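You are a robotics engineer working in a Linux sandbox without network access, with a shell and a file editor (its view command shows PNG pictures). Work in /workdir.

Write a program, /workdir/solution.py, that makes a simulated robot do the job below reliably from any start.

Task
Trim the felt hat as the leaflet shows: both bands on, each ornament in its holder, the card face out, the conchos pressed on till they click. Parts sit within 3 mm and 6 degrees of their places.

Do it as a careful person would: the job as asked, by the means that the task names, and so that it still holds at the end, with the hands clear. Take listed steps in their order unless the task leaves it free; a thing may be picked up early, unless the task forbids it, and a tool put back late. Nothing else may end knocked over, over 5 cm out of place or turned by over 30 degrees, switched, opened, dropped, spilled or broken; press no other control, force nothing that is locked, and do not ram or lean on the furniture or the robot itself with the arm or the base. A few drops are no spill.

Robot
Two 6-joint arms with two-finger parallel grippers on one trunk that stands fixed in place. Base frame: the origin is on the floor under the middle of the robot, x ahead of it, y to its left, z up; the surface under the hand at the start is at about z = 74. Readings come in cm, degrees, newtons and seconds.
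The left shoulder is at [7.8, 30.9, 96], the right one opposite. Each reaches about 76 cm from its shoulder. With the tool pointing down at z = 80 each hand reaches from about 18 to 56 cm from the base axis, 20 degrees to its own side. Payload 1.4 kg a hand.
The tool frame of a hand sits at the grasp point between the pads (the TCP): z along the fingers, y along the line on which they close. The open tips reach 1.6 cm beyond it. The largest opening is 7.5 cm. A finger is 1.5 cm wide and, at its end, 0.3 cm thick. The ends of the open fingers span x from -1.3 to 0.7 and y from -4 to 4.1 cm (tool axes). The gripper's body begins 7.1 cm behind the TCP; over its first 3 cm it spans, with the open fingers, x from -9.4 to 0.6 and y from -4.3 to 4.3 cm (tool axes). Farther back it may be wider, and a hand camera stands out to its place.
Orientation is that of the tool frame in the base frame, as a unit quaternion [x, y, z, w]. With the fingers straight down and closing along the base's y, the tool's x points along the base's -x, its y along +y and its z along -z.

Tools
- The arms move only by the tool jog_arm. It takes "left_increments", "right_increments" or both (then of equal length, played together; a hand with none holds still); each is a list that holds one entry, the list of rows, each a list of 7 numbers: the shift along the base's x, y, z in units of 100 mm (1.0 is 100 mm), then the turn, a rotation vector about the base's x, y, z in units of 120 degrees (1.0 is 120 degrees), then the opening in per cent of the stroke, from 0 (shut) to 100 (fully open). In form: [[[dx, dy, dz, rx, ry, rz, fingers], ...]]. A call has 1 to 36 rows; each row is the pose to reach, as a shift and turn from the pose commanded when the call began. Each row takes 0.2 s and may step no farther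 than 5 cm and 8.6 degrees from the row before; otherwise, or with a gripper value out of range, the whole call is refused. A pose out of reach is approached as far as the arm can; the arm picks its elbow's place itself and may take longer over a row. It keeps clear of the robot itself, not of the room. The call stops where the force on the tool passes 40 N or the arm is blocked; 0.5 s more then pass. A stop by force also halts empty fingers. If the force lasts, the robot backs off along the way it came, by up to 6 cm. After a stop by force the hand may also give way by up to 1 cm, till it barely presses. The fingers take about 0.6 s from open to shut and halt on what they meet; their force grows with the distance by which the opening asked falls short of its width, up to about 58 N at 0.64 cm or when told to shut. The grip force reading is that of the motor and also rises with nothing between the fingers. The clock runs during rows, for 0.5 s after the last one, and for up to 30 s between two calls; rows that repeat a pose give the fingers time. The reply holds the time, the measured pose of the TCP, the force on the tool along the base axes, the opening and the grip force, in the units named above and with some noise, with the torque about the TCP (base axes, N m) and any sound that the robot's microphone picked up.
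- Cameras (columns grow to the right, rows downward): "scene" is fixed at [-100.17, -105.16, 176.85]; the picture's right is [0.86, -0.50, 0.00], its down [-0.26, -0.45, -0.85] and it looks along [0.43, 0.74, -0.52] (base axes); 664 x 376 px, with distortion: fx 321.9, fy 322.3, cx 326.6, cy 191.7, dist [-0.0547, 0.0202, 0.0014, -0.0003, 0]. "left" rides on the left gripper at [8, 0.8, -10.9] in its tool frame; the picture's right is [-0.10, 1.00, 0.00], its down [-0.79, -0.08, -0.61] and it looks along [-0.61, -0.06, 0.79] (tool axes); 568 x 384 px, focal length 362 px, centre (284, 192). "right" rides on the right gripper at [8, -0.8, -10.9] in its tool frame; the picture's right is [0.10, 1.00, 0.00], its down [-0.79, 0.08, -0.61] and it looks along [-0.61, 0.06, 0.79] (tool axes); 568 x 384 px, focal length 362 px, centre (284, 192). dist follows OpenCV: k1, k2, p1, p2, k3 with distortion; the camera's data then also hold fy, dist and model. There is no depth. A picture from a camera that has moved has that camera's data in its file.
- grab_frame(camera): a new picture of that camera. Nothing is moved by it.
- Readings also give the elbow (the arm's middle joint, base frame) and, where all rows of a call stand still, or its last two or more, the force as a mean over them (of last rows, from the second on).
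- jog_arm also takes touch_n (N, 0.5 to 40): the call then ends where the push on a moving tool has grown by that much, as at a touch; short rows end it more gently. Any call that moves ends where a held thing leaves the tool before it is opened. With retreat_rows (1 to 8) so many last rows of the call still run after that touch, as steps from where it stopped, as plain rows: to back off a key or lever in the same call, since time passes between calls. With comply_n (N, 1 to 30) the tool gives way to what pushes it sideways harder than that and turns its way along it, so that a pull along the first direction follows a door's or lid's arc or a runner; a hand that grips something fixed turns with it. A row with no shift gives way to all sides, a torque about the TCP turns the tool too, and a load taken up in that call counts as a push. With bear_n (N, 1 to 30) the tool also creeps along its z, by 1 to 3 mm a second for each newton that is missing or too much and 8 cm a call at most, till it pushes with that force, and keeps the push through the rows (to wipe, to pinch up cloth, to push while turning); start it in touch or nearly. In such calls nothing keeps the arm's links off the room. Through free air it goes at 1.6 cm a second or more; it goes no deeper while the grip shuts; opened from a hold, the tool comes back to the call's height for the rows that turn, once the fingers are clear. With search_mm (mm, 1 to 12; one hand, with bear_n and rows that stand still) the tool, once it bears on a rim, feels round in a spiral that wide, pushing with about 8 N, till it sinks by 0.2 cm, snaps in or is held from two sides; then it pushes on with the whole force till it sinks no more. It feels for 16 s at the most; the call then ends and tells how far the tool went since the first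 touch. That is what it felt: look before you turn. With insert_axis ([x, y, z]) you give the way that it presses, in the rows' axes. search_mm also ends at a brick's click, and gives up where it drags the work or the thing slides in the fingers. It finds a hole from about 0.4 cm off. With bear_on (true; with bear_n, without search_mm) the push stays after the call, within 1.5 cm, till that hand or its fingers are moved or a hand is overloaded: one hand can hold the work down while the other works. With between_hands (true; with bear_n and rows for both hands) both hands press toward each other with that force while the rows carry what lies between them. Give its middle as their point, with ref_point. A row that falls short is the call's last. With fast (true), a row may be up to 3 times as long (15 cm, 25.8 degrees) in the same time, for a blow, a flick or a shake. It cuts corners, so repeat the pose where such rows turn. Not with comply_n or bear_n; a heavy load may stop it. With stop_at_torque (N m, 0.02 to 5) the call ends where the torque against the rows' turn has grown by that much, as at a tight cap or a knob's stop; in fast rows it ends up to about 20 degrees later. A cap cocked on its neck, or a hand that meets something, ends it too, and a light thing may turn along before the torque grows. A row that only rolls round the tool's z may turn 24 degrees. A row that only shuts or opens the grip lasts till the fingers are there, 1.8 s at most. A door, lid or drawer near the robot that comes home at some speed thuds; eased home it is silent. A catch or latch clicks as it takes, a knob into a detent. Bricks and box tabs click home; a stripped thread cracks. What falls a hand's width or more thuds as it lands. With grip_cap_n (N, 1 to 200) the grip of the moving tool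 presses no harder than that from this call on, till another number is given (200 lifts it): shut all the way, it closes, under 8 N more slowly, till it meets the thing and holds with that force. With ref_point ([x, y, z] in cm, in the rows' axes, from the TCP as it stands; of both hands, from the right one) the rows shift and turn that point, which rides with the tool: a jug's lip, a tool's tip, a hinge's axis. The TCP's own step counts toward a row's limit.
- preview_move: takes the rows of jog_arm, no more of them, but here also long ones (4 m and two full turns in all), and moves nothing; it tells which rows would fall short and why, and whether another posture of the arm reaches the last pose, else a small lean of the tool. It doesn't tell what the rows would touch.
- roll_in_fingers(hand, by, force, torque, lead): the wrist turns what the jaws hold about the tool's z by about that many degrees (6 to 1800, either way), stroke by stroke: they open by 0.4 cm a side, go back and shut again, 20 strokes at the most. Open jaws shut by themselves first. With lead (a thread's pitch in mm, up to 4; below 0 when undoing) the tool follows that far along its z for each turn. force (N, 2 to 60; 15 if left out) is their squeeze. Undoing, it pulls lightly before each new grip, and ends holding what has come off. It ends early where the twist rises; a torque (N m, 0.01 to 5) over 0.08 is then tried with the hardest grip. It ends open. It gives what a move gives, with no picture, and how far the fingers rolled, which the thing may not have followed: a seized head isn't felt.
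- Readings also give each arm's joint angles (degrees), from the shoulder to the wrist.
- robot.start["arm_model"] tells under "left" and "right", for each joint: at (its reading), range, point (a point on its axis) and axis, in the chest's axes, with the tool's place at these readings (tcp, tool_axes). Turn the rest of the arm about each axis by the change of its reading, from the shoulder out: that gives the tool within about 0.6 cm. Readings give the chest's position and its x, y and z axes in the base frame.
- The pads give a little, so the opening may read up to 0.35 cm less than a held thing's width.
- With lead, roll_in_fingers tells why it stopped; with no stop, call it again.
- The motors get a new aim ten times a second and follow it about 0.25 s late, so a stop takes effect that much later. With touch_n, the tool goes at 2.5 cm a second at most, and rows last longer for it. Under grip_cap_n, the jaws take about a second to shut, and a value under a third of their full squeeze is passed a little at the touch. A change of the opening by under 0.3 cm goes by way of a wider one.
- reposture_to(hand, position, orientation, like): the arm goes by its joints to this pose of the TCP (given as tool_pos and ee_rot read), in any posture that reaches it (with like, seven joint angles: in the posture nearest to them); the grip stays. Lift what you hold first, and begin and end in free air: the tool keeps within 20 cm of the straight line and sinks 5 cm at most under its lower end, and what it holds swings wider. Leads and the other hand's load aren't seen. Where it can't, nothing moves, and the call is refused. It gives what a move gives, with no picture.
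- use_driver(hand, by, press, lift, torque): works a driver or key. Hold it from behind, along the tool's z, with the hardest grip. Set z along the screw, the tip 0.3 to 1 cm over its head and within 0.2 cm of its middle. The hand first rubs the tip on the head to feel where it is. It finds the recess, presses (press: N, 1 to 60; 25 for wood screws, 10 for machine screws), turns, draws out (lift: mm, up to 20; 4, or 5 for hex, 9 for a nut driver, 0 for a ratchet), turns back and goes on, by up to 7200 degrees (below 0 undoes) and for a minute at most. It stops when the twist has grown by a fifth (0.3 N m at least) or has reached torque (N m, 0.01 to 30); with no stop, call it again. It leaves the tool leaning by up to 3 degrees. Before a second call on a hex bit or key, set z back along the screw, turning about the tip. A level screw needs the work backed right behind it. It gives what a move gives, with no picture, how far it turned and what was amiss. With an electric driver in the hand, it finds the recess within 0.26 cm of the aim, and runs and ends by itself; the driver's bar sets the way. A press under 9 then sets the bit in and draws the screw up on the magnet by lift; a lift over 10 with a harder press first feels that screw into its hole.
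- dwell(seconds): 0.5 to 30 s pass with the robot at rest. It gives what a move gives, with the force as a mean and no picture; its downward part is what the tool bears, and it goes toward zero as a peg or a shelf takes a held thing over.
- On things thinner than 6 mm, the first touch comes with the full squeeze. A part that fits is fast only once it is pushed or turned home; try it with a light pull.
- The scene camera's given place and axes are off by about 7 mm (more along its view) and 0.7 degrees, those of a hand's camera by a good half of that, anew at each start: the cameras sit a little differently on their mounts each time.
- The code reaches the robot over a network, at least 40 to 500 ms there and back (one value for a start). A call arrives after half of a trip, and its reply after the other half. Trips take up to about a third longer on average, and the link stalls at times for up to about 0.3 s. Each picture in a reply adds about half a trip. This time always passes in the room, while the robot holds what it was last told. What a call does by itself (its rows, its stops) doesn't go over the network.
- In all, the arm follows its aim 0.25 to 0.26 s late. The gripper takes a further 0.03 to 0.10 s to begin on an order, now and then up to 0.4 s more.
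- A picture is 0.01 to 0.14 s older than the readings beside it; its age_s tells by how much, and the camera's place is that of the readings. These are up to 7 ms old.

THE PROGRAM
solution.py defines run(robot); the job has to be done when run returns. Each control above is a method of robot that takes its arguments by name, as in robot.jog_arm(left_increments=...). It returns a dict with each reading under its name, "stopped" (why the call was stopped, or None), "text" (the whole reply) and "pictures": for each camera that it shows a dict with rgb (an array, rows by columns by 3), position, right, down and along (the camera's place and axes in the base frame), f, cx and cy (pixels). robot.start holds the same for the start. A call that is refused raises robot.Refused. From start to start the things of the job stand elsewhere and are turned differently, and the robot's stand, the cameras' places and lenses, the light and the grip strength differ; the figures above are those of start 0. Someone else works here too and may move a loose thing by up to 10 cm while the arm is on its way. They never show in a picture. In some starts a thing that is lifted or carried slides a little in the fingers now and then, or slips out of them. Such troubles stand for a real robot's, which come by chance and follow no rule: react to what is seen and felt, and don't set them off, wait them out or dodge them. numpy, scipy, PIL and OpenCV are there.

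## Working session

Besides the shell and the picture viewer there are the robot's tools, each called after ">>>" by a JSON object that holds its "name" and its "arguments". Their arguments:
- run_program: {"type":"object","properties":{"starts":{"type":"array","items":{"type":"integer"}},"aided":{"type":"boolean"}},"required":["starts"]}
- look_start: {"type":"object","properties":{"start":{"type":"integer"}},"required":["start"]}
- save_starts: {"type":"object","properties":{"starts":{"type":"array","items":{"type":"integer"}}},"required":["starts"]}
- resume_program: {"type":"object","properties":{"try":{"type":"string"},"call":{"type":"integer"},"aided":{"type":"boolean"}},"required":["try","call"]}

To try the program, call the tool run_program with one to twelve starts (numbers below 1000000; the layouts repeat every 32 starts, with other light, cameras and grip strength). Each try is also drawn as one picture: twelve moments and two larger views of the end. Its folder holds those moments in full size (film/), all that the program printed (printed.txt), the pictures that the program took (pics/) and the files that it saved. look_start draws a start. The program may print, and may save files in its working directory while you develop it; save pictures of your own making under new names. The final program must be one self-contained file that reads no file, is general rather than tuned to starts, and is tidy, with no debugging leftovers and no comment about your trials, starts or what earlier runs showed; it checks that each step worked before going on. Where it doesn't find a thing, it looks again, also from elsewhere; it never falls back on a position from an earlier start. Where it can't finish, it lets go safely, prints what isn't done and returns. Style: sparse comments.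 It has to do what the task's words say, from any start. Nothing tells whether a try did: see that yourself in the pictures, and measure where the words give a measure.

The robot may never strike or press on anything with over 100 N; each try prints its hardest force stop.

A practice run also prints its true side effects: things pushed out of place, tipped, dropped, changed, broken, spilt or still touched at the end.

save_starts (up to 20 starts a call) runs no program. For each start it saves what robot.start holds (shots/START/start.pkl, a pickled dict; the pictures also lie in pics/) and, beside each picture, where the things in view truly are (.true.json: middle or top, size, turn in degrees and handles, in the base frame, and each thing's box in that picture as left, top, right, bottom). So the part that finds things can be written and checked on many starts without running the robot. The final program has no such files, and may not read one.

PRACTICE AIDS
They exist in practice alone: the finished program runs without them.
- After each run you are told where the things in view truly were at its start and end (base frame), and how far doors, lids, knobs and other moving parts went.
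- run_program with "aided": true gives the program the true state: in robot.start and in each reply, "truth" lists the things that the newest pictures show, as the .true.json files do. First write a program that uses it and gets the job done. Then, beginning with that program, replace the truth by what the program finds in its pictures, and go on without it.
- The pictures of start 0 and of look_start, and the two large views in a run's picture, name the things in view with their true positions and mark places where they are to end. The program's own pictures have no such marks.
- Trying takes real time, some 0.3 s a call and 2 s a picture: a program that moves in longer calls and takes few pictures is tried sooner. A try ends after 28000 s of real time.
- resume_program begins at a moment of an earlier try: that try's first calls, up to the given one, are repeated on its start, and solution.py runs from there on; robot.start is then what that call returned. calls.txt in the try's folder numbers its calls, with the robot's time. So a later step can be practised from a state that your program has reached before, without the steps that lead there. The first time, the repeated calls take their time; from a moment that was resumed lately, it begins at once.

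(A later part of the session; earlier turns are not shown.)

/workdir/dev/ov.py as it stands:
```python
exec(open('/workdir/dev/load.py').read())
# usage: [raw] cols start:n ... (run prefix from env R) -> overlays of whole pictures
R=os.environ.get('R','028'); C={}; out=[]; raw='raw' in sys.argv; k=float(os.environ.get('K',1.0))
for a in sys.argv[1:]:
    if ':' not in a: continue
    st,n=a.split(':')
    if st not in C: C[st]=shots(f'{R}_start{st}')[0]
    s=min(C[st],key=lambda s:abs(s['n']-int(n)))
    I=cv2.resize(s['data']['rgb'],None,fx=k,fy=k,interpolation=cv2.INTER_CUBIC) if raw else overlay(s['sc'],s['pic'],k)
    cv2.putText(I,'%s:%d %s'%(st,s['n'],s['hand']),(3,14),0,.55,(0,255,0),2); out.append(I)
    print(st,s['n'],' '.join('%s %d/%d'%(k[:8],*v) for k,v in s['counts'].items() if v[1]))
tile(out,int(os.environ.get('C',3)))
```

```bash
cd /workdir && awk '{n=substr($1,2)+0; if($1 ~ /^\[[0-9]/ ) on=(n>=125&&n<=250); if(on)print}' runs/045_start368/trace.txt | sed 's/  */ /g' | cut -c1-150 | head -120
```

```text
[125 268s] draw card 1.40 [ 0. 0.15 1.53 0.05 -0.11 0.11] 101.05 ((31.90 -36.20 75.50) -93.00 0 (74.00 77.00)) | [22.62 8.65 4.8 ] 3.00 0 76.30
[126 269s] draw card 2.40 [ 0.24 -0.06 2.52 -0.14 -0.42 -0.03] 99.98 ((31.90 -36.20 75.50) -93.00 0 (74.00 77.00)) | [22.61 8.75 5.8 ] 3.00 1 77.30
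[127 270s] draw card 3.40 [ 0.22 0.07 3.58 -0.07 -0.54 0.11] 99.19 ((31.90 -36.20 75.50) -93.00 0 (74.00 77.00)) | [22.61 8.75 6.8 ] 3.00 1 78.30
[128 271s] draw card 4.40 [ 0.18 -0.05 4.46 -0. -0.44 -0.04] 98.27 ((31.90 -36.20 75.50) -93.00 0 (74.00 77.00)) | [22.61 8.75 7.7 ] 3.00 1 79.20
[129 271s] drawn card True 21 20 23 | [22.62 8.65 7.7 ] 3.00 1 79.20
[133 282s] look card feather 7/13 leather 47/71 hat 19/25 | [ 1.07 -10. 7.1 ] 2.00 12 78.30
[137 285s] look card feather 0/9 leather 43/69 hat 15/21 | [ 0.55 -9.73 6. ] 1.00 11 77.20
[140 287s] look card leather 41/61 hat 15/22 | [ 0.45 -9.74 5.3 ] 1.00 12 76.50
[145 291s] dip card [[ 0.72 0. -0.67]
 [ 4.43 0. 0.15]] | [ 0.42 -9.34 4.3 ] 1.00 12 75.50
[147 292s] look card leather 27/48 hat 15/20 | [ 0.22 -9.36 4.4 ] 1.00 12 75.50
[147 292s] slid card [[ 0.46 -0.03 -0.6 ]
 [ 4.18 -0.02 0.18]] | [ 0.22 -9.36 4.4 ] 1.00 12 75.50
[148 293s] sink card [[ 0.25 0.06 -0.68]
 [ 4.01 0.04 -0.1 ]] | [ 0.52 -9.34 4.5 ] 0.00 9 75.80
[149 294s] sink card [[ 0.12 0.04 -0.61]
 [ 3.9 0.02 -0.26]] | [ 0.62 -9.33 4.5 ] 0.00 5 75.90
[150 296s] sink card [[ 0.04 0.03 -0.35]
 [ 3.84 0.01 -0.27]] | [ 0.82 -9.31 4.7 ] 0.00 1 76.10
[153 298s] look card feather 7/9 leather 39/61 hat 15/22 | [ 1.15 -9.79 5.7 ] 0.00 10 76.90
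[157 301s] dip card [[ 0.77 0.05 -0.43]
 [ 4.49 0.05 0.37]] | [ 0.83 -9.41 4.9 ] 1.00 12 76.10
[159 302s] look card leather 26/45 hat 15/20 | [ 0.52 -9.34 4.9 ] 0.00 11 76.10
[159 302s] slid card [[ 0.4 0.12 -0.47]
 [ 4.13 0.1 0.27]] | [ 0.52 -9.34 4.9 ] 0.00 11 76.10
[160 303s] sink card [[ 0.34 0.04 -0.69]
 [ 4.09 0.02 -0.1 ]] | [ 0.67 -9.43 4.9 ] 0.00 9 76.10
[161 304s] sink card [[ 0.32 0.05 -0.84]
 [ 4.11 0.03 -0.46]] | [ 0.87 -9.42 4.6 ] 0.00 6 75.90
[162 305s] sink card [[ 0.09 0.13 -0.63]
 [ 3.89 0.11 -0.53]] | [ 0.97 -9.41 4.6 ] 0.00 2 76.10
[163 305s] look card feather 16/31 leather 31/44 hat 17/22 | [ 0.97 -9.41 4.6 ] 0.00 2 76.10
[166 308s] FAILED card the card sticks in its pocket | [ 0.87 -9.42 4.6 ] 0.00 3 76.00
[169 312s] look card feather 10/17 leather 47/69 hat 17/24 | [ 1.6 -9.88 8.2 ] 0.00 15 79.30
[169 312s] refit card (17.50 16) [ 0. 0.01 -0. 0.05 0. 0.14] | [ 1.6 -9.88 8.2 ] 0.00 15 79.30
[172 314s] look card feather 6/13 leather 42/63 hat 15/22 | [ 1.09 -9.81 6.8 ] 0.00 15 77.90
[175 316s] look card leather 41/58 hat 16/21 | [ 0.99 -9.71 6.1 ] 1.00 15 77.20
[180 321s] dip card [[ 0.41 0.25 -0.03]
 [ 4.13 0.24 0.75]] | [ 0.66 -9.23 5.8 ] 0.00 15 76.90
[184 323s] look card leather 42/58 hat 15/20 | [ 1.09 -9.71 6.1 ] 0.00 15 77.20
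[189 328s] dip card [[ 0.41 0.32 -0.01]
 [ 4.12 0.29 0.78]] | [ 0.66 -9.23 5.8 ] 0.00 15 76.90
[192 329s] look card leather 41/58 hat 15/20 | [ 1.08 -9.61 6.1 ] 0.00 16 77.20
[195 332s] dip card [[ 0.45 0.05 -0.59]
 [ 4.17 0.06 0.22]] | [ 0.67 -9.33 5.2 ] 0.00 15 76.30
[197 333s] look card feather 0/8 leather 36/49 hat 15/20 | [ 0.57 -9.33 5.3 ] 0.00 13 76.40
[197 333s] slid card [[ 0.19 0.02 -0.38]
 [ 3.92 0.01 0.31]] | [ 0.57 -9.33 5.3 ] 0.00 13 76.40
[199 334s] look card feather 0/10 leather 35/52 hat 14/19 | [ 0.37 -9.34 5.3 ] 0.00 13 76.40
[199 334s] slid card [[-0.08 0.02 -0.37]
 [ 3.67 0.01 0.28]] | [ 0.37 -9.34 5.3 ] 0.00 13 76.40
[200 335s] sink card [[ 0.32 -0.01 -0.85]
 [ 4.08 -0.02 -0.3 ]] | [ 0.77 -9.42 4.6 ] 0.00 11 75.80
[201 336s] sink card [[ 0.29 0.03 -0.91]
 [ 4.07 0.02 -0.54]] | [ 0.87 -9.42 4.5 ] 0.00 9 75.70
[202 337s] sink card [[ 0.01 0.04 -0.68]
 [ 3.81 0.03 -0.59]] | [ 0.97 -9.41 4.6 ] 0.00 5 75.90
[203 337s] look card feather 15/30 leather 32/47 hat 19/24 | [ 0.97 -9.41 4.6 ] 0.00 5 75.90
[206 340s] FAILED card the card sticks in its pocket | [ 0.87 -9.42 4.6 ] 0.00 5 75.90
[209 343s] look card feather 8/14 leather 47/64 hat 19/25 | [ 1.5 -9.98 7.9 ] 0.00 16 79.00
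[209 343s] refit card (18.75 14) [ 0. 0. -0. 0.02 0.07 0.12] | [ 1.5 -9.98 7.9 ] 0.00 16 79.00
[212 345s] look card feather 0/10 leather 45/60 hat 16/23 | [ 1.09 -9.71 6.8 ] 0.00 16 77.90
[214 347s] look card leather 35/56 hat 15/21 | [ 1.19 -9.8 6.1 ] 1.00 17 77.20
[218 350s] dip card [[ 0.63 0.07 -0.54]
 [ 4.33 0.05 0.29]] | [ 0.87 -9.32 5.2 ] 0.00 17 76.30
[220 351s] look card leather 30/41 hat 15/19 | [ 0.37 -9.34 5.3 ] 1.00 15 76.40
[220 351s] slid card [[ 0.06 0.05 -0.41]
 [ 3.79 0.04 0.31]] | [ 0.37 -9.34 5.3 ] 1.00 15 76.40
[222 352s] look card feather 6/8 leather 30/48 hat 15/19 | [ 0.16 -9.25 5.3 ] 1.00 14 76.40
[222 352s] slid card [[-0.24 0.03 -0.39]
 [ 3.5 0.04 0.3 ]] | [ 0.16 -9.25 5.3 ] 1.00 14 76.40
[223 353s] sink card [[ 0.45 -0.13 -0.85]
 [ 4.21 -0.12 -0.26]] | [ 0.77 -9.42 4.6 ] 1.00 13 75.70
[224 354s] sink card [[ 0.33 -0.1 -0.85]
 [ 4.11 -0.11 -0.49]] | [ 0.87 -9.42 4.5 ] 1.00 10 75.70
[225 355s] sink card [[ 0.22 -0.1 -0.6 ]
 [ 4.01 -0.13 -0.5 ]] | [ 1.07 -9.41 4.5 ] 0.00 6 75.90
[228 357s] look card leather 37/62 hat 14/21 | [ 1.29 -9.8 5.8 ] 0.00 15 76.90
[233 362s] dip card [[ 0.82 -0.05 -0.82]
 [ 4.54 -0.05 -0.03]] | [ 1.08 -9.51 4.7 ] 1.00 16 75.80
[235 363s] look card leather 28/48 hat 15/19 | [ 0.31 -9.34 5.1 ] 0.00 14 76.30
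[235 363s] slid card [[ 0.06 0.09 -0.37]
 [ 3.8 0.08 0.3 ]] | [ 0.31 -9.34 5.1 ] 0.00 14 76.30
[237 364s] look card feather 7/11 leather 29/48 hat 14/19 | [-0.09 -9.36 5.1 ] 0.00 13 76.30
[237 364s] slid card [[-0.34 0.08 -0.31]
 [ 3.41 0.07 0.31]] | [-0.09 -9.36 5.1 ] 0.00 13 76.30
[238 365s] sink card [[ 0.26 -0.04 -0.86]
 [ 4.01 -0.04 -0.29]] | [ 0.41 -9.44 4.3 ] 0.00 13 75.40
[239 366s] sink card [[ 0.19 -0. -0.62]
 [ 3.97 -0.02 -0.26]] | [ 0.51 -9.44 4.4 ] 0.00 10 75.60
[240 367s] sink card [[ 0.13 0.05 -0.4 ]
 [ 3.93 0.01 -0.29]] | [ 0.71 -9.43 4.5 ] -1.00 6 75.80
[244 369s] look card feather 0/8 leather 30/60 hat 15/23 | [ 0.83 -9.83 5.7 ] 0.00 15 76.80
[249 374s] dip card [[ 0.65 -0.02 -0.75]
 [ 4.38 -0.05 -0.03]] | [ 0.72 -9.53 4.5 ] -1.00 15 75.60
```

```bash
cd /workdir && cat dev/harness.py dev/full.py; for d in runs/04[0-5]_start*; do echo -n "$(basename $d) dips $(grep -c 'dip card' $d/trace.txt) sinks $(grep -c 'sink card' $d/trace.txt) | "; grep -E "(dip|slid|sink) card" $d/trace.txt | head -5 | sed 's/.*s\] //; s/ card \[\[/ /; s/\]//; s/  */ /g' | tr '\n' ';'; echo; done
```

```text
# ======== dev harness (not part of the final program)
import pickle, traceback, zlib, base64, time
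np.set_printoptions(precision=2,suppress=True,linewidth=200)
TRUE={'hat':'western felt hat','leather band':'leather hat band','bead band':'turquoise bead hat band','feather board':'feather board','pick board':'hat pick board','leaflet':'hat trimming leaflet',
 'pheasant':'barred pheasant feather','teal':'teal feather','red':'red feather','flower':'dried button flower','star':'star hat pick','heart':'heart hat pick','daisy':'daisy hat pick','card':'small playing card'}
class Spy:
    def __init__(s,robot):
        s.r=robot; s.start=dict(robot.start); s.Refused=robot.Refused; s.log=[]; s.truth={}; s.n=0; s.scene=None; s.note(robot.start); s.t=0
    def note(s,r):
        for t in r.get('truth',[]): s.truth[t['name'] if 'concho' not in t['name'] else s.ckey(t)]=t
    def ckey(s,t):
        near=[k for k,u in s.truth.items() if isinstance(k,tuple) and np.linalg.norm(np.subtract(u['centre'],t['centre']))<1.5]
        if near: return near[0]
        return ('concho',len(s.truth)+s.n*100)
    def __getattr__(s,name):
        def call(**kw):
            r=getattr(s.r,name)(**kw); s.n+=1; s.note(r); s.t=r.get('time',s.t)
            s.log.append(dict(n=s.n,name=name,kw=kw,r={k:v for k,v in r.items() if k!='pictures'}))
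            if name!='preview_move' and (r.get('stopped') or 'sound' in r.get('text','') or 'short' in r.get('text','')): say('CALL',[l[:150] for l in r['text'].splitlines() if not l.startswith(('left_','right_','chest','time','truth'))])
            return r
        return call
SPY=[None]; SHOTS=[]; MARKS={}
TF=open('trace.txt','w')
def say(*a): print('[%d %ds]'%(SPY[0].n,SPY[0].t),*a,flush=True,file=TF)
_look=Arm.look
def look(self):
    out=_look(self); p=self.picture
    SHOTS.append(dict(n=SPY[0].n,hand=self.hand,q=p.q,opening=p.opening,scene=self.scene.copy().__dict__,counts=out,truth=SPY[0].log[-1]['r'].get('truth')))
    SHOTS[-1]['t']=SPY[0].t
    SHOTS[-1]['scene']['cov']=SHOTS[-1]['scene']['cov'].astype(np.float32)
    return out
Arm.look=look
def cnt(r,*names): return ' '.join('%s %d/%d'%(k[:7],*v) for k,v in (r or {}).items() if v[1] and (not names or k in names))
def tru(n):
    t=SPY[0].truth.get(TRUE.get(n,n)); return t and (t['centre'],t['yaw'],t['tilt'],t['foot_top_z'])
def truepose(n):
    t=SPY[0].truth[TRUE[n]]; T=flat(*t['centre'][:2],{'leather band':t['centre'][2]-1.4,'bead band':t['centre'][2]}.get(n,74),t['yaw'])
    return T@shift(y=0.45) if n=='leather band' else T
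def dev_main(robot,body):
    SPY[0]=Spy(robot)
    if not robot.start.get('pictures',{}).get('left') or not robot.start['pictures'].get('right'):
        SPY[0].start['pictures']={c:SPY[0].grab_frame(camera=c)['pictures'][c] for c in ('scene','left','right')}
    try: body(SPY[0])
    except Exception: print(traceback.format_exc()[-500:]); say(traceback.format_exc())
    finally: pickle.dump(dict(log=SPY[0].log,shots=SHOTS,marks=MARKS,truth0=robot.start.get('truth')),open('log.pkl','wb'))

def setup(robot):
    sc=Scene(); A={h:Arm(robot,sc,h) for h in HANDS}
    for h in HANDS: sc.track('fingers',A[h].picture)
    for n in ('feather board','pick board','hat','leather band','bead band'): sc.put(n,truepose(n),(.05,.05,.02,.03,.03,.4))
    for n in ('leather band','bead band'):
        if np.hypot(*(sc[n]-sc['hat'])[:2,3])<3: sc.put(n,SEATS[n][1]@turn('z',heading(sc[n])-heading(sc['hat'])),(.1,.1,.03,.1,.1,1),'hat')
    for n,(b,x) in RACKS.items(): sc.put(n,shift(x,11.78,.8),(.06,.06,.02,2.5,2.5,4),b)
    for h,b in (('left','feather board'),('right','pick board')):
        c=carry(sc[b],(0,-4,0))
        for dx,dy,z,yaw in ((-1,0,99,0),(0,4,96,-55),(0,-4,96,55)):
            A[h].travel(aim((c[0]+dx,c[1]+dy,z),yaw),7.5); r=A[h].look(); sc.track('fingers',A[h].picture)
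    if TRUE['leaflet'] in SPY[0].truth: sc.put('leaflet',truepose('leaflet'),(.1,.1,.02,.03,.03,.6))
    return sc,A
def where(n,ref='leather band'):
    t=SPY[0].truth[TRUE[n]]; return carry(inv(truepose(ref)),t['centre']),t['yaw']-SPY[0].truth[TRUE[ref]]['yaw'],t['tilt'],t['foot_top_z'][0]

def fmt(x,name=None):
    if isinstance(x,dict): return cnt(x,name,'leather band','hat','feather board','pick board')
    if isinstance(x,(float,np.floating)): return '%.2f'%x
    if isinstance(x,(tuple,list)): return '('+' '.join(fmt(y) for y in x)+')'
    return str(x)
def trace(tag,*a):
    name=a[0] if a and isinstance(a[0],str) else None
    try: extra=where(name) if name in RACKS and TRUE[name] in SPY[0].truth else (tru(name),) if name in TRUE and tru(name) else ()
    except Exception: extra=()
    say(tag,*[fmt(x,name) for x in a],*(['|'] if extra else []),*map(fmt,extra))
    if tag=='FAILED': print(SPY[0].n,int(SPY[0].t),tag,*a,flush=True)
def tc(point,ref=None):
    C=[t for k,t in SPY[0].truth.items() if isinstance(k,tuple)]
    if not C: return None
    t=min(C,key=lambda t:np.linalg.norm(np.array(t['centre'])-point)); c=np.array(t['centre'])
    return (carry(inv(truepose(ref)),c) if ref and TRUE[ref] in SPY[0].truth else c),t['tilt']
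def setup_job(robot):
    job=Job(robot); job.scene,job.arms=setup(robot); return job

Job.misfit=lambda self,name: gap(inv(self.seat(name)) @ self.scene[name], np.eye(4))
def body(r):
    job=Job(r)
    try: job.trim()
    finally: print('not done',[(n,str(job.troubles.get(n))) for n in ('leather band','bead band',*ORDER) if n not in job.done],int(SPY[0].t))
def run(robot): dev_main(robot,body)
040_start256 dips 1 sinks 2 | dip 0.56 0.03 -0.66;slid -0.07 0.03 -0.4 ;slid -0.1 0.01 -0.44;sink 0.05 0.03 -0.67;sink 0.05 0.05 -0.91;
040_start257 dips 1 sinks 2 | dip 0.64 -0. -0.71;slid 0.21 0.01 -0.58;slid -0.04 -0.02 -0.57;sink 0.31 -0.12 -0.89;sink 0.22 -0.03 -1.08;
040_start258 dips 1 sinks 2 | dip 0.67 -0.03 -0.68;slid 0.04 -0.07 -0.48;slid -0.05 -0.03 -0.5 ;sink 0.21 -0.15 -0.93;sink 0.22 -0.05 -1.03;
040_start260 dips 1 sinks 2 | dip 0.55 0.03 -0.56;slid 0.22 0.05 -0.57;slid 0.02 0.04 -0.57;sink 0.13 0.07 -0.76;sink 0.2 -0.01 -0.94;
040_start267 dips 1 sinks 2 | dip 0.69 0.02 -0.76;slid 0.21 0. -0.4 ;slid 0. -0.01 -0.47;sink 0.23 -0.2 -0.68;sink 0.4 -0.02 -0.92;
040_start270 dips 1 sinks 3 | dip 0.56 0.04 -0.7 ;slid 0.14 0.07 -0.38;slid -0.08 0.03 -0.34;sink 0.05 0.04 -0.71;sink 0.11 0.05 -0.91;
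040_start276 dips 1 sinks 3 | dip 0.65 0.09 -0.53;slid 0.04 0. -0.36;slid 0.02 0.01 -0.4 ;sink 0.09 0.04 -0.73;sink 0.09 0.1 -0.85;
040_start278 dips 1 sinks 2 | dip 0.63 0.07 -0.73;slid 0.26 0.03 -0.49;slid -0. -0. -0.4 ;sink 0.08 0.01 -0.62;sink 0.26 -0.05 -0.91;
040_start280 dips 1 sinks 2 | dip 0.76 -0.09 -0.47;slid 0.24 -0.08 -0.5 ;slid 0.05 0.03 -0.53;sink 0.14 -0.03 -0.83;sink 0.35 -0.09 -1.05;
040_start282 dips 1 sinks 2 | dip 0.58 0.05 -0.57;slid 0.16 0.05 -0.42;slid -0.01 0.05 -0.41;sink 0.17 -0.01 -0.89;sink 0.12 -0.02 -1. ;
040_start283 dips 1 sinks 3 | dip 0.65 -0.1 -0.7 ;slid 0.04 0.01 -0.26;slid 0.02 -0.02 -0.28;sink 0.12 -0.09 -0.62;sink 0.13 0.02 -0.77;
040_start285 dips 1 sinks 3 | dip 0.7 -0.06 -0.73;slid 0.13 0.06 -0.47;slid 0.1 0.06 -0.42;sink 0.24 -0.03 -0.77;sink 0.25 0. -0.9 ;
041_start285 dips 0 sinks 0 | 
042_start285 dips 0 sinks 0 | 
043_start289 dips 1 sinks 2 | dip 0.58 0.09 -0.58;slid 0.1 0. -0.46;slid -0.06 -0.03 -0.49;sink 0.24 -0.13 -1.06;sink 0.2 -0.11 -1.05;
043_start294 dips 0 sinks 0 | 
043_start297 dips 1 sinks 3 | dip 0.6 0.08 -0.57;slid 0.15 0.04 -0.27;slid 0.07 0.04 -0.27;sink 0.25 -0.14 -0.62;sink 0.28 -0.11 -0.85;
043_start300 dips 1 sinks 2 | dip 0.69 0.03 -0.58;slid 0.19 0. -0.51;slid -0.01 -0.02 -0.53;sink 0.28 0.02 -0.57;sink 0.33 -0.04 -0.99;
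043_start303 dips 2 sinks 5 | dip 0.6 0.08 -0.6 ;slid 0.37 0.06 -0.56;sink 0.04 0.08 -0.7 ;sink -0.01 0.12 -0.6 ;sink -0.02 0.19 -0.31;
043_start308 dips 1 sinks 2 | dip 0.67 0.04 -0.66;slid 0.08 -0.02 -0.52;slid 0.03 -0.01 -0.43;sink 0.03 0.02 -0.74;sink 0.16 0. -0.97;
043_start310 dips 1 sinks 2 | dip 0.68 -0.06 -0.69;slid 0.13 -0.03 -0.49;slid -0.02 -0.04 -0.48;sink 0.25 -0.03 -0.77;sink 0.4 -0.1 -1.02;
043_start312 dips 1 sinks 2 | dip 0.65 0.06 -0.72;slid 0.11 -0. -0.47;slid 0.02 -0.02 -0.51;sink 0.19 0. -0.75;sink 0.16 -0.01 -1.01;
043_start313 dips 1 sinks 2 | dip 0.65 0.04 -0.65;slid 0.23 -0.1 -0.51;slid -0.04 -0. -0.52;sink -0.03 0.04 -0.73;sink 0.06 0.1 -0.95;
043_start314 dips 1 sinks 2 | dip 0.61 0.12 -0.46;slid -0.02 -0.06 -0.46;slid -0.19 -0.05 -0.47;sink 0.19 -0.11 -1.01;sink 0.08 0.03 -0.94;
043_start315 dips 1 sinks 2 | dip 0.63 0.06 -0.65;slid -0.04 0.01 -0.36;slid -0.07 0.06 -0.27;sink 0.23 -0.03 -0.81;sink 0.25 0.1 -0.94;
043_start317 dips 1 sinks 2 | dip 0.44 0.08 -0.51;slid 0.06 -0.02 -0.49;slid 0.02 -0.06 -0.52;sink 0.31 -0.07 -0.85;sink 0.31 -0.09 -1.04;
044_start320 dips 1 sinks 3 | dip 0.71 -0.06 -0.38;slid 0.11 0.1 -0.3 ;slid -0.1 -0. -0.53;sink 0.24 0.03 -0.63;sink 0.15 0.06 -0.81;
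044_start322 dips 1 sinks 2 | dip 0.66 -0.03 -0.65;slid 0.17 0.02 -0.45;slid -0.06 -0.01 -0.43;sink 0.22 -0.05 -0.63;sink 0.2 0. -1.03;
044_start323 dips 1 sinks 2 | dip 0.69 0.09 -0.61;slid 0.11 0.01 -0.34;slid -0.01 0.02 -0.43;sink 0.11 0.08 -0.72;sink 0.01 0.09 -0.92;
044_start324 dips 1 sinks 2 | dip 0.58 0.08 -0.64;slid 0.14 -0.04 -0.46;slid 0.04 -0.06 -0.45;sink 0.43 -0.15 -0.95;sink 0.45 -0.15 -1.16;
044_start326 dips 1 sinks 3 | dip 0.65 0.06 -0.65;slid 0.07 0.1 -0.37;slid -0.2 0.1 -0.36;sink 0.21 -0.05 -0.65;sink 0.14 -0.01 -0.85;
044_start327 dips 1 sinks 3 | dip 0.55 0.05 -0.64;slid 0.08 -0.01 -0.44;slid 0.04 -0.05 -0.45;sink 0.06 -0.02 -0.54;sink 0.06 -0.01 -0.71;
044_start328 dips 1 sinks 2 | dip 0.67 0.03 -0.6 ;slid 0.18 0.06 -0.5 ;slid -0.01 0.04 -0.47;sink 0.32 -0.01 -0.75;sink 0.34 -0.06 -1.04;
044_start329 dips 1 sinks 3 | dip 0.66 0.06 -0.74;slid 0.18 -0.04 -0.59;slid 0.09 -0.07 -0.59;sink -0. 0.04 -0.57;sink -0.01 0.08 -0.39;
044_start330 dips 1 sinks 3 | dip 0.61 0.09 -0.49;slid 0.2 0.02 -0.5 ;slid -0.04 0.01 -0.53;sink 0.15 0.02 -0.71;sink 0.25 0.01 -0.88;
044_start331 dips 3 sinks 8 | dip 0.68 -0.01 -0.45;slid 0.27 0.03 -0.52;slid 0.07 -0.01 -0.43;sink 0.3 -0.04 -0.56;sink 0.25 -0.06 -0.38;
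044_start334 dips 1 sinks 3 | dip 0.6 0.04 -0.64;slid 0.11 0.03 -0.35;slid -0.01 0.02 -0.37;sink 0.18 0.01 -0.63;sink 0.09 0.03 -0.78;
044_start347 dips 1 sinks 2 | dip 0.65 0.14 -0.53;slid 0.23 0. -0.43;slid -0.12 -0.01 -0.44;sink 0.32 -0.12 -0.67;sink 0.3 -0.09 -0.93;
045_start355 dips 1 sinks 3 | dip 0.69 -0.05 -0.6 ;slid 0.03 0.02 -0.31;slid 0.01 0.01 -0.3 ;sink 0.16 -0.09 -0.72;sink 0.21 -0.08 -0.82;
045_start361 dips 1 sinks 2 | dip 0.64 -0.07 -0.5 ;slid 0.07 -0.07 -0.6 ;slid 0.04 -0.09 -0.57;sink -0.03 -0.05 -0.79;sink 0.03 -0.05 -1.01;
045_start366 dips 1 sinks 3 | dip 0.66 -0.01 -0.72;slid 0.06 0.03 -0.35;slid 0.01 0. -0.4 ;sink 0.2 0.01 -0.64;sink 0.17 -0.04 -0.88;
045_start368 dips 8 sinks 18 | dip 0.72 0. -0.67;slid 0.46 -0.03 -0.6 ;sink 0.25 0.06 -0.68;sink 0.12 0.04 -0.61;sink 0.04 0.03 -0.35;
045_start369 dips 1 sinks 3 | dip 0.64 0.05 -0.71;slid 0.06 -0.08 -0.42;slid -0.05 -0.01 -0.38;sink 0.32 -0.15 -0.86;sink 0.29 -0.15 -0.91;
045_start370 dips 1 sinks 2 | dip 0.61 0.02 -0.67;slid 0.12 0.06 -0.32;slid -0.02 0.02 -0.4 ;sink 0.12 0.02 -0.7 ;sink 0.12 0.01 -0.96;
045_start371 dips 1 sinks 2 | dip 0.66 0.08 -0.59;slid 0.23 0.01 -0.52;slid 0.02 0.05 -0.58;sink 0.27 -0.03 -0.84;sink 0.29 -0.02 -1.01;
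045_start373 dips 7 sinks 8 | dip 0.62 0.01 -0.66;slid 0.41 -0.02 -0.68;sink 0.13 0.11 -0.51;sink 0.1 0.04 -0.76;sink -0.04 0.12 -0.52;
045_start375 dips 8 sinks 5 | dip 0.62 0.06 -0.61;slid 0.31 -0.08 -0.52;sink 0.33 -0.01 -0.58;sink 0.13 0.02 -0.67;sink 0.08 0.03 -0.47;
045_start380 dips 1 sinks 3 | dip 0.66 0.06 -0.62;slid 0.07 0.08 -0.36;slid 0.04 0.05 -0.4 ;sink 0.07 0.05 -0.73;sink 0.12 0.06 -0.86;
045_start382 dips 1 sinks 2 | dip 0.63 -0.07 -0.6 ;slid 0.25 0.05 -0.58;slid -0.02 -0.03 -0.53;sink 0.2 0.01 -0.8 ;sink 0.24 0.1 -1.04;
045_start383 dips 1 sinks 3 | dip 0.54 0.09 -0.57;slid 0.1 0. -0.35;slid 0.01 -0.02 -0.34;sink 0.36 -0.05 -0.55;sink 0.28 -0.09 -0.74;
```

```bash
cd /workdir && for r in 045_start373 044_start331; do grep -A1 -E "(dip|slid|sink|release|sight) card" runs/$r/trace.txt | grep -v "^--\|look card" | sed 's/  */ /g' | awk '/^\[/{printf "\n%s",$0; next}{printf "%s",$0}' | cut -c1-150; done; grep -n -A42 "def track" dev/src/35_scene.py; grep -n -A8 "^def ornament" dev/src/25_shapes.py
```

```text
[205 410s] sight card pick bo 36/46 card 39/42 hat 27/30 [21.82 20.52 0.06 0.57 -0.13 -0.43] | [22.11 11.32 3.3 ] 0.00 2 74.80
[205 410s] plan card 2.71 -0.00 30.00 5.20 0 0 0.00 | [22.11 11.32 3.3 ] 0.00 2 74.80
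[237 457s] dip card [[ 0.62 0.01 -0.66] [ 4.33 0.01 0.14]] | [ 0.57 -9.33 4.6 ] 1.00 12 75.70
[239 458s] slid card [[ 0.41 -0.02 -0.68] [ 4.13 -0.01 0.08]] | [ 0.27 -9.35 4.5 ] 1.00 12 75.70
[240 460s] sink card [[ 0.13 0.11 -0.51] [ 3.89 0.09 0.05]] | [ 0.37 -9.34 4.9 ] 1.00 9 76.10
[241 461s] sink card [[ 0.1 0.04 -0.76] [ 3.88 0.04 -0.39]] | [ 0.57 -9.33 4.5 ] 1.00 6 75.80
[242 462s] sink card [[-0.04 0.12 -0.52] [ 3.76 0.09 -0.41]] | [ 0.67 -9.33 4.6 ] 1.00 2 76.10
[251 470s] dip card [[0.54 0.2 0.14] [4.27 0.17 0.87]] | [ 0.87 -9.32 5.7 ] 0.00 11 76.90
[261 479s] dip card [[0.57 0.1 0.01] [4.3 0.07 0.76]] | [ 0.97 -9.41 5.7 ] 0.00 12 76.90
[271 488s] dip card [[ 0.53 0.37 -0. ] [ 4.26 0.32 0.76]] | [ 0.95 -9.11 5.7 ] 0.00 12 76.90
[281 497s] dip card [[ 0.47 0.1 -0.04] [ 4.2 0.08 0.71]] | [ 0.87 -9.32 5.7 ] 0.00 12 76.90
[290 505s] dip card [[ 0.48 0.07 -0.47] [ 4.2 0.04 0.28]] | [ 0.77 -9.42 5.2 ] 0.00 12 76.30
[292 506s] slid card [[ 0.16 0.06 -0.46] [ 3.89 0.04 0.26]] | [ 0.47 -9.34 5.1 ] 0.00 11 76.30
[294 508s] slid card [[-0.25 0.05 -0.4 ] [ 3.49 0.04 0.25]] | [ 0.17 -9.35 5.1 ] 1.00 10 76.40
[295 510s] sink card [[ 0.32 -0.01 -0.87] [ 4.08 -0.02 -0.31]] | [ 0.57 -9.43 4.5 ] 1.00 9 75.70
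[296 511s] sink card [[ 0.08 0.12 -0.7 ] [ 3.87 0.12 -0.37]] | [ 0.57 -9.33 4.5 ] 1.00 6 75.80
[297 512s] sink card [[ 0.02 0.13 -0.48] [ 3.82 0.12 -0.38]] | [ 0.76 -9.22 4.6 ] 1.00 2 76.10
[305 519s] dip card [[ 0.66 0.08 -0.63] [ 4.39 0.07 0.12]] | [ 0.87 -9.32 4.9 ] 1.00 12 76.00
[307 520s] slid card [[ 0.2 0.07 -0.6 ] [ 3.94 0.07 0.08]] | [ 0.47 -9.34 4.8 ] 1.00 11 76.00
[309 522s] slid card [[-0.16 0.07 -0.52] [ 3.59 0.07 0.11]] | [ 0.17 -9.35 4.9 ] 1.00 10 76.10
[310 524s] sink card [[ 0.02 0.08 -0.69] [ 3.78 0.12 -0.14]] | [ 0.17 -9.35 4.6 ] 2.00 9 75.80
[311 525s] sink card [[ 0.21 0.04 -0.97] [ 3.99 0.06 -0.58]] | [ 0.16 -9.35 4.1 ] -1.00 7 75.50
[313 528s] release card [ 0.22 0.05 0.28 -0.23 -1.98 0.05] | [ 0.4 -9.35 3.6 ] -2.00 3 75.00
[318 538s] sight card feather 39/40 leather 109/171 pick bo 33/33 card 44/46 hat 106/125 [ 0.12 -0.05 0.17 -1.89 0.56 0. ] | [ 0.5 -9.35 3.3 ] -1.00 1
[318 538s] DONE card | [ 0.5 -9.35 3.3 ] -1.00 1 74.80

[199 388s] sight card pick bo 41/46 card 38/41 hat 48/50 [22.06 15.58 0.06 0.24 -0.1 -1.71] | [22.33 6.56 3.3 ] -2.00 2 74.80
[199 388s] plan card 3.38 -0.00 15.00 5.20 0 0 0.00 | [22.33 6.56 3.3 ] -2.00 2 74.80
[230 424s] dip card [[ 0.68 -0.01 -0.45] [ 4.39 0.02 0.39]] | [ 0.39 -9.37 4.5 ] 0.00 13 75.60
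[232 425s] slid card [[ 0.27 0.03 -0.52] [ 3.99 0.02 0.25]] | [-0.01 -9.36 4.4 ] 0.00 12 75.60
[234 426s] slid card [[ 0.07 -0.01 -0.43] [ 3.8 0.01 0.31]] | [-0.06 -9.45 4.5 ] 1.00 11 75.70
[235 427s] sink card [[ 0.3 -0.04 -0.56] [ 4.05 -0.06 0.01]] | [ 0.34 -9.46 4.4 ] 1.00 9 75.60
[236 428s] sink card [[ 0.25 -0.06 -0.38] [ 4.03 -0.08 -0. ]] | [ 0.44 -9.46 4.5 ] 1.00 6 75.80
[237 429s] sink card [[ 0.18 -0.02 -0.16] [ 3.98 -0.04 -0.04]] | [ 0.64 -9.36 4.6 ] 1.00 2 76.00
[245 436s] dip card [[ 0.66 0.06 -0.59] [ 4.4 0.04 0.11]] | [ 0.64 -9.46 4.4 ] 0.00 11 75.60
[247 437s] slid card [[ 0.37 0.02 -0.56] [ 4.11 0.01 0.09]] | [ 0.24 -9.46 4.4 ] 0.00 10 75.60
[248 438s] sink card [[ 0.08 0.11 -0.75] [ 3.84 0.1 -0.18]] | [ 0.24 -9.36 4.5 ] 1.00 9 75.70
[249 439s] sink card [[ 0.16 0.06 -0.64] [ 3.94 0.07 -0.28]] | [ 0.54 -9.36 4.5 ] 1.00 6 75.80
[250 440s] sink card [[ 0.04 0.07 -0.39] [ 3.84 0.06 -0.31]] | [ 0.74 -9.36 4.6 ] 1.00 2 76.10
[260 449s] dip card [[ 0.56 0.06 -0.55] [ 4.29 0.05 0.15]] | [ 0.74 -9.36 4.8 ] 0.00 11 76.00
[262 450s] slid card [[ 0.2 -0.08 -0.53] [ 3.95 -0.06 0.09]] | [ 0.34 -9.46 4.7 ] 1.00 10 75.90
[264 451s] slid card [[-0.15 0.01 -0.56] [ 3.61 0.01 0.02]] | [ 0.04 -9.35 4.7 ] 1.00 9 75.90
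[265 452s] sink card [[ 0.06 0.09 -0.75] [ 3.81 0.06 -0.19]] | [ 0.14 -9.35 4.4 ] 0.00 9 75.60
[266 453s] sink card [[ 0.48 -0.12 -1.03] [ 4.26 -0.13 -0.64]] | [ 0.23 -9.37 4. ] -1.00 6 75.30
[270 455s] release card [ 0.02 -0.04 0.13 -0.96 -1.26 0.31] | [ 0.48 -9.31 3.4 ] 0.00 2 74.80
[275 466s] sight card feather 36/40 leather 108/170 pick bo 22/22 card 44/44 hat 66/102 [0.1 0.02 0.08 1.39 0.36 0.45] | [ 0.57 -9.51 3.3 ] 0.00 4 74.
[275 466s] DONE card | [ 0.57 -9.51 3.3 ] 0.00 4 74.80
158:    def track(self, name, picture):
159-        """Fit a thing to a picture. Returns how many of its edge points were found, and how many should show."""
160-        hand = picture.hand
161-        self.advance(hand, picture.q)
162-        start = self.eye(name, hand)
163-        edges = self.in_view(name, picture, start)
164-        if len(edges) < 8:
165-            return 0, 0
166-        A = self.seen_motion(name, hand)
167-        S = A @ self.cov @ A.T + 1e-8 * np.eye(6)
168-        u, normal, J = sight(edges, start, picture)
169-        blur = np.sqrt(np.einsum('mij,jk,mik->m', J, S, J).mean())
170-        move, reach = np.zeros(6), (6, 4, 3) if name == 'hat' else (3, 2, 2)
171-        if blur > 2:
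172-            draws = np.random.default_rng(0).standard_normal((1200, 6))
173-            root, best, some = np.linalg.cholesky(S), np.zeros(6), slice(0, None, len(edges) // 90 + 1)
174-            for scale, smooth in ((1.2, 3), (0.4, 2), (0.15, 1.2)):
175-                z = np.r_[[best], best + draws * scale]
176-                score = picture.response(edges[some], u[some] + np.einsum('mij,kj->kmi', J[some], z @ root.T), normal[some], smooth).sum(1)
177-                best = z[(score - 0.1 * (z * z).sum(1)).argmax()]
178-            move, reach = root @ best, (6, 4, *reach[-3 + (name == 'hat'):])
179-            edges = self.in_view(name, picture, inv(screw(move)) @ start)
180-            if len(edges) < 8:
181-                return 0, 0
182-        prior, trust, slop = np.linalg.inv(S), edges[:, 19] / (1 + edges[:, 19].sum() / 60), edges[:, 19] ** -0.5
183-        for pixels in reach:
184-            u, normal, J = sight(edges, inv(screw(move)) @ start, picture)
185-            miss, strength = picture.find_edges(edges, u, normal, pixels, 0.65 * (name == 'hat'))
186-            J = (J * normal[..., None]).sum(1)
187-            d = np.zeros(6)
188-            for _ in range(3):
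189-                weight = trust * (strength > 0.08) / (1 + ((miss - J @ d) / np.maximum(pixels / 4, 0.7 * slop)) ** 2)
190-                information = J.T @ (J * weight[:, None])
191-                d = np.linalg.solve(information + prior, J.T @ (weight * miss) - prior @ move)
192-            move = gap(screw(move) @ screw(d), np.eye(4))
193-        found = int(((strength > 0.08) & (np.abs(miss - J @ d) < 0.9 * slop)).sum())
194-        if found >= max(12 if blur > 2 else 6, 0.45 * len(edges)) and move @ prior @ move < 30:
195-            self.absorb(name, hand, inv(screw(move)) @ start, information)
196-            return found, len(edges)
197-        return 0, len(edges)
198-
199-    def absorb(self, name, hand, eye, information):
200-        for _ in range(2):
45:def ornament_solid(neck, width, depth, length):
46-    return lambda P: np.minimum(box(P, (-width, -depth, neck), (width, depth, length)),
47-                                slab(np.hypot(P[..., 0], P[..., 1]) - 0.08, P, 0, neck))
48-
49-
50-def concho_solid(P):
51-    return slab(np.hypot(P[..., 0], P[..., 1]) - 1.2, P, 0, 0.8)
52-
53-
--
75:def ornament(edges, neck, width, depth, length):
76-    points = [(x, 0, z) for z in np.arange(0.2, length, 0.9) for x in ((0,) if z < neck else (0.2 - width, 0, width - 0.2))]
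77-    kind = Kind(np.vstack(edges), ornament_solid(neck, width, depth, length), points, enough=14)
78-    kind.neck, kind.depth, kind.length = neck, depth, length
79-    return kind
80-
81-
82-FEATHERS = {'red': 13.2, 'teal': 14.3, 'pheasant': 15.6}
83-PICKS = {'star': rosette(5, 1.17, 0.62), 'heart': heart(), 'daisy': rosette(8, 1.08, 0.85)}
```

```bash
cd /workdir && for d in runs/04[0-5]_start*; do grep -B1 "DONE \(card\|star\|heart\|daisy\|flower\|red\|teal\|pheasant\)" $d/trace.txt | grep sight | sed -E 's/.*sight ([a-z]+) .* (\1|pheasan) ([0-9]+\/[0-9]+).*/\1 \3/' | tr '\n' ' '; echo; done | cut -c1-170 | tail -40; R=045 C=2 K=1 python3 dev/ov.py 375:259 375:253
```

```text
card 44/44 star 22/24 heart 33/39 daisy 27/35 [756 1066s] sight flower flower 15/21 leather 122/159 pick bo 53/53 hat 80/87 [ 0.04  0.06 -0.03  2.18 -2.8  -0.23] | [-3.85
card 43/44 star 24/26 heart 33/44 daisy 27/35 flower 16/21 red 56/72 teal 54/72 pheasant 49/72 


card 44/46 star 24/28 heart 30/42 daisy 27/35 flower 17/21 red 56/76 teal 52/74 pheasant 53/72 

card 41/53 star 25/26 heart 33/39 daisy 23/35 flower 18/22 red 60/72 teal 58/72 pheasant 47/72 
card 44/44 star 24/26 heart 31/39 daisy 23/35 flower 16/21 red 52/83 teal 49/72 pheasant 46/74 
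card 48/56 star 22/24 heart 29/39 daisy 24/35 flower 16/22 red 61/72 teal 54/72 pheasant 45/72 
card 41/44 star 22/24 heart 31/39 daisy 28/35 [750 1333s] sight flower flower 23/25 leather 122/175 pick bo 67/67 hat 64/70 [-0.06 -0.07  0.12 -2.24  3.77 -0.02] | [-3.29
card 44/56 star 23/26 heart 30/39 daisy 29/39 flower 17/21 red 56/72 teal 55/72 pheasant 49/71 
card 42/56 star 23/26 heart 29/39 daisy 32/35 flower 20/22 red 58/72 teal 42/72 pheasant 45/72 
card 45/58 star 23/26 heart 32/39 daisy 24/35 flower 17/22 red 65/88 teal 54/74 pheasant 56/72 
card 44/44 star 21/26 heart 36/39 daisy 28/35 flower 16/22 red 63/82 teal 57/74 pheasant 51/71 
card 48/56 star 24/26 heart 30/39 daisy 29/35 
card 44/48 star 22/26 heart 31/39 daisy 31/35 flower 18/22 red 55/72 teal 53/70 pheasant 50/74 
card 51/56 star 18/22 heart 31/39 daisy 31/35 flower 16/25 red 61/74 teal 58/72 pheasant 48/65 
card 45/56 star 24/26 heart 31/40 daisy 26/35 flower 19/21 red 59/72 teal 56/72 pheasant 59/87 
star 19/27 heart 18/39 daisy 27/33 flower 14/21 [702 1240s] sight red red 57/72 leather 106/131 pick bo 59/110 hat 49/69 [-0.04 -0.07  0.06 -1.94  1.49 -1.65] | [-6.52 -7
card 44/46 star 23/31 heart 29/39 daisy 30/35 flower 18/22 red 53/72 teal 55/70 pheasant 52/72 
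card 44/47 star 24/26 heart 36/39 daisy 26/35 flower 20/24 red 52/70 teal 52/75 pheasant 56/74 
card 44/44 star 17/26 heart 30/39 daisy 28/35 flower 24/24 red 62/72 teal 58/72 pheasant 53/72 
card 46/55 star 20/26 heart 34/39 daisy 29/42 flower 20/26 red 58/70 teal 57/73 pheasant 51/72 
card 45/50 star 24/26 heart 35/39 daisy 22/35 flower 17/21 red 49/72 teal 42/72 pheasant 48/71 
card 44/48 star 24/26 heart 29/40 daisy 33/35 flower 22/25 red 61/72 teal 58/72 pheasant 51/75 
card 44/44 star 21/26 heart 27/39 daisy 33/38 flower 21/26 red 59/72 teal 56/72 pheasant 50/76 
star 20/26 heart 32/41 daisy 31/35 flower 19/25 red 58/74 teal 51/68 pheasant 48/75 
card 42/50 star 24/26 heart 32/39 daisy 28/34 [470 882s] sight flower flower 20/21 leather 120/158 pick bo 45/45 hat 67/74 [-0.02 -0.05  0.05 -2.11  1.28  0.16] | [-3.45 
card 42/56 star 23/27 heart 34/39 daisy 29/35 flower 22/26 red 53/72 teal 50/72 pheasant 55/76 
card 46/56 star 23/26 heart 31/39 daisy 32/35 flower 16/21 red 55/72 teal 53/72 pheasant 53/74 
card 48/53 star 17/20 heart 31/43 daisy 29/35 flower 22/24 red 57/70 teal 59/72 pheasant 51/73 
card 43/45 star 22/26 heart 31/39 daisy 31/35 flower 18/21 red 55/70 teal 54/70 pheasant 50/71 
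card 42/56 star 24/26 heart 28/39 daisy 27/35 flower 21/22 red 56/78 teal 51/72 pheasant 47/70 
card 44/44 star 22/24 heart 29/37 daisy 31/35 [518 817s] sight flower flower 21/24 leather 106/156 pick bo 84/89 hat 61/69 [-0.04  0.06  0.01  3.02  1.72 -0.06] | [-3.61 
card 44/56 star 26/26 heart 32/39 daisy 28/35 flower 15/22 red 53/73 teal 53/74 pheasant 44/67 
card 44/46 star 24/26 heart 31/39 daisy 18/35 flower 20/23 red 61/72 teal 58/77 pheasant 44/71 
card 29/56 star 21/26 heart 31/39 daisy 26/35 flower 20/22 red 63/74 teal 54/70 pheasant 50/73 
card 46/48 star 25/26 heart 35/45 daisy 26/35 flower 14/19 red 66/81 teal 57/74 [738 1175s] sight pheasant pheasan 49/73 leather 73/128 pick bo 44/51 hat 46/50 [-0.08 -0.
card 42/52 star 24/26 heart 27/40 daisy 28/35 flower 20/22 red 55/70 teal 53/74 pheasant 43/72 
card 44/56 star 15/20 heart 31/42 daisy 30/35 [519 818s] sight flower flower 14/22 leather 74/103 pick bo 48/88 hat 39/42 [-0.04 -0.09  0.11 -1.47  2.58  0.07] | [-3.35 -
375 259 feather  23/24 leather  143/158 card 29/56 bead ban 37/42 hat 94/105
375 253 feather  39/40 flower 14/14 teal 16/18 leather  142/165 pick boa 14/14 card 0/45 bead ban 35/46 hat 108/121 leaflet 0/13
```

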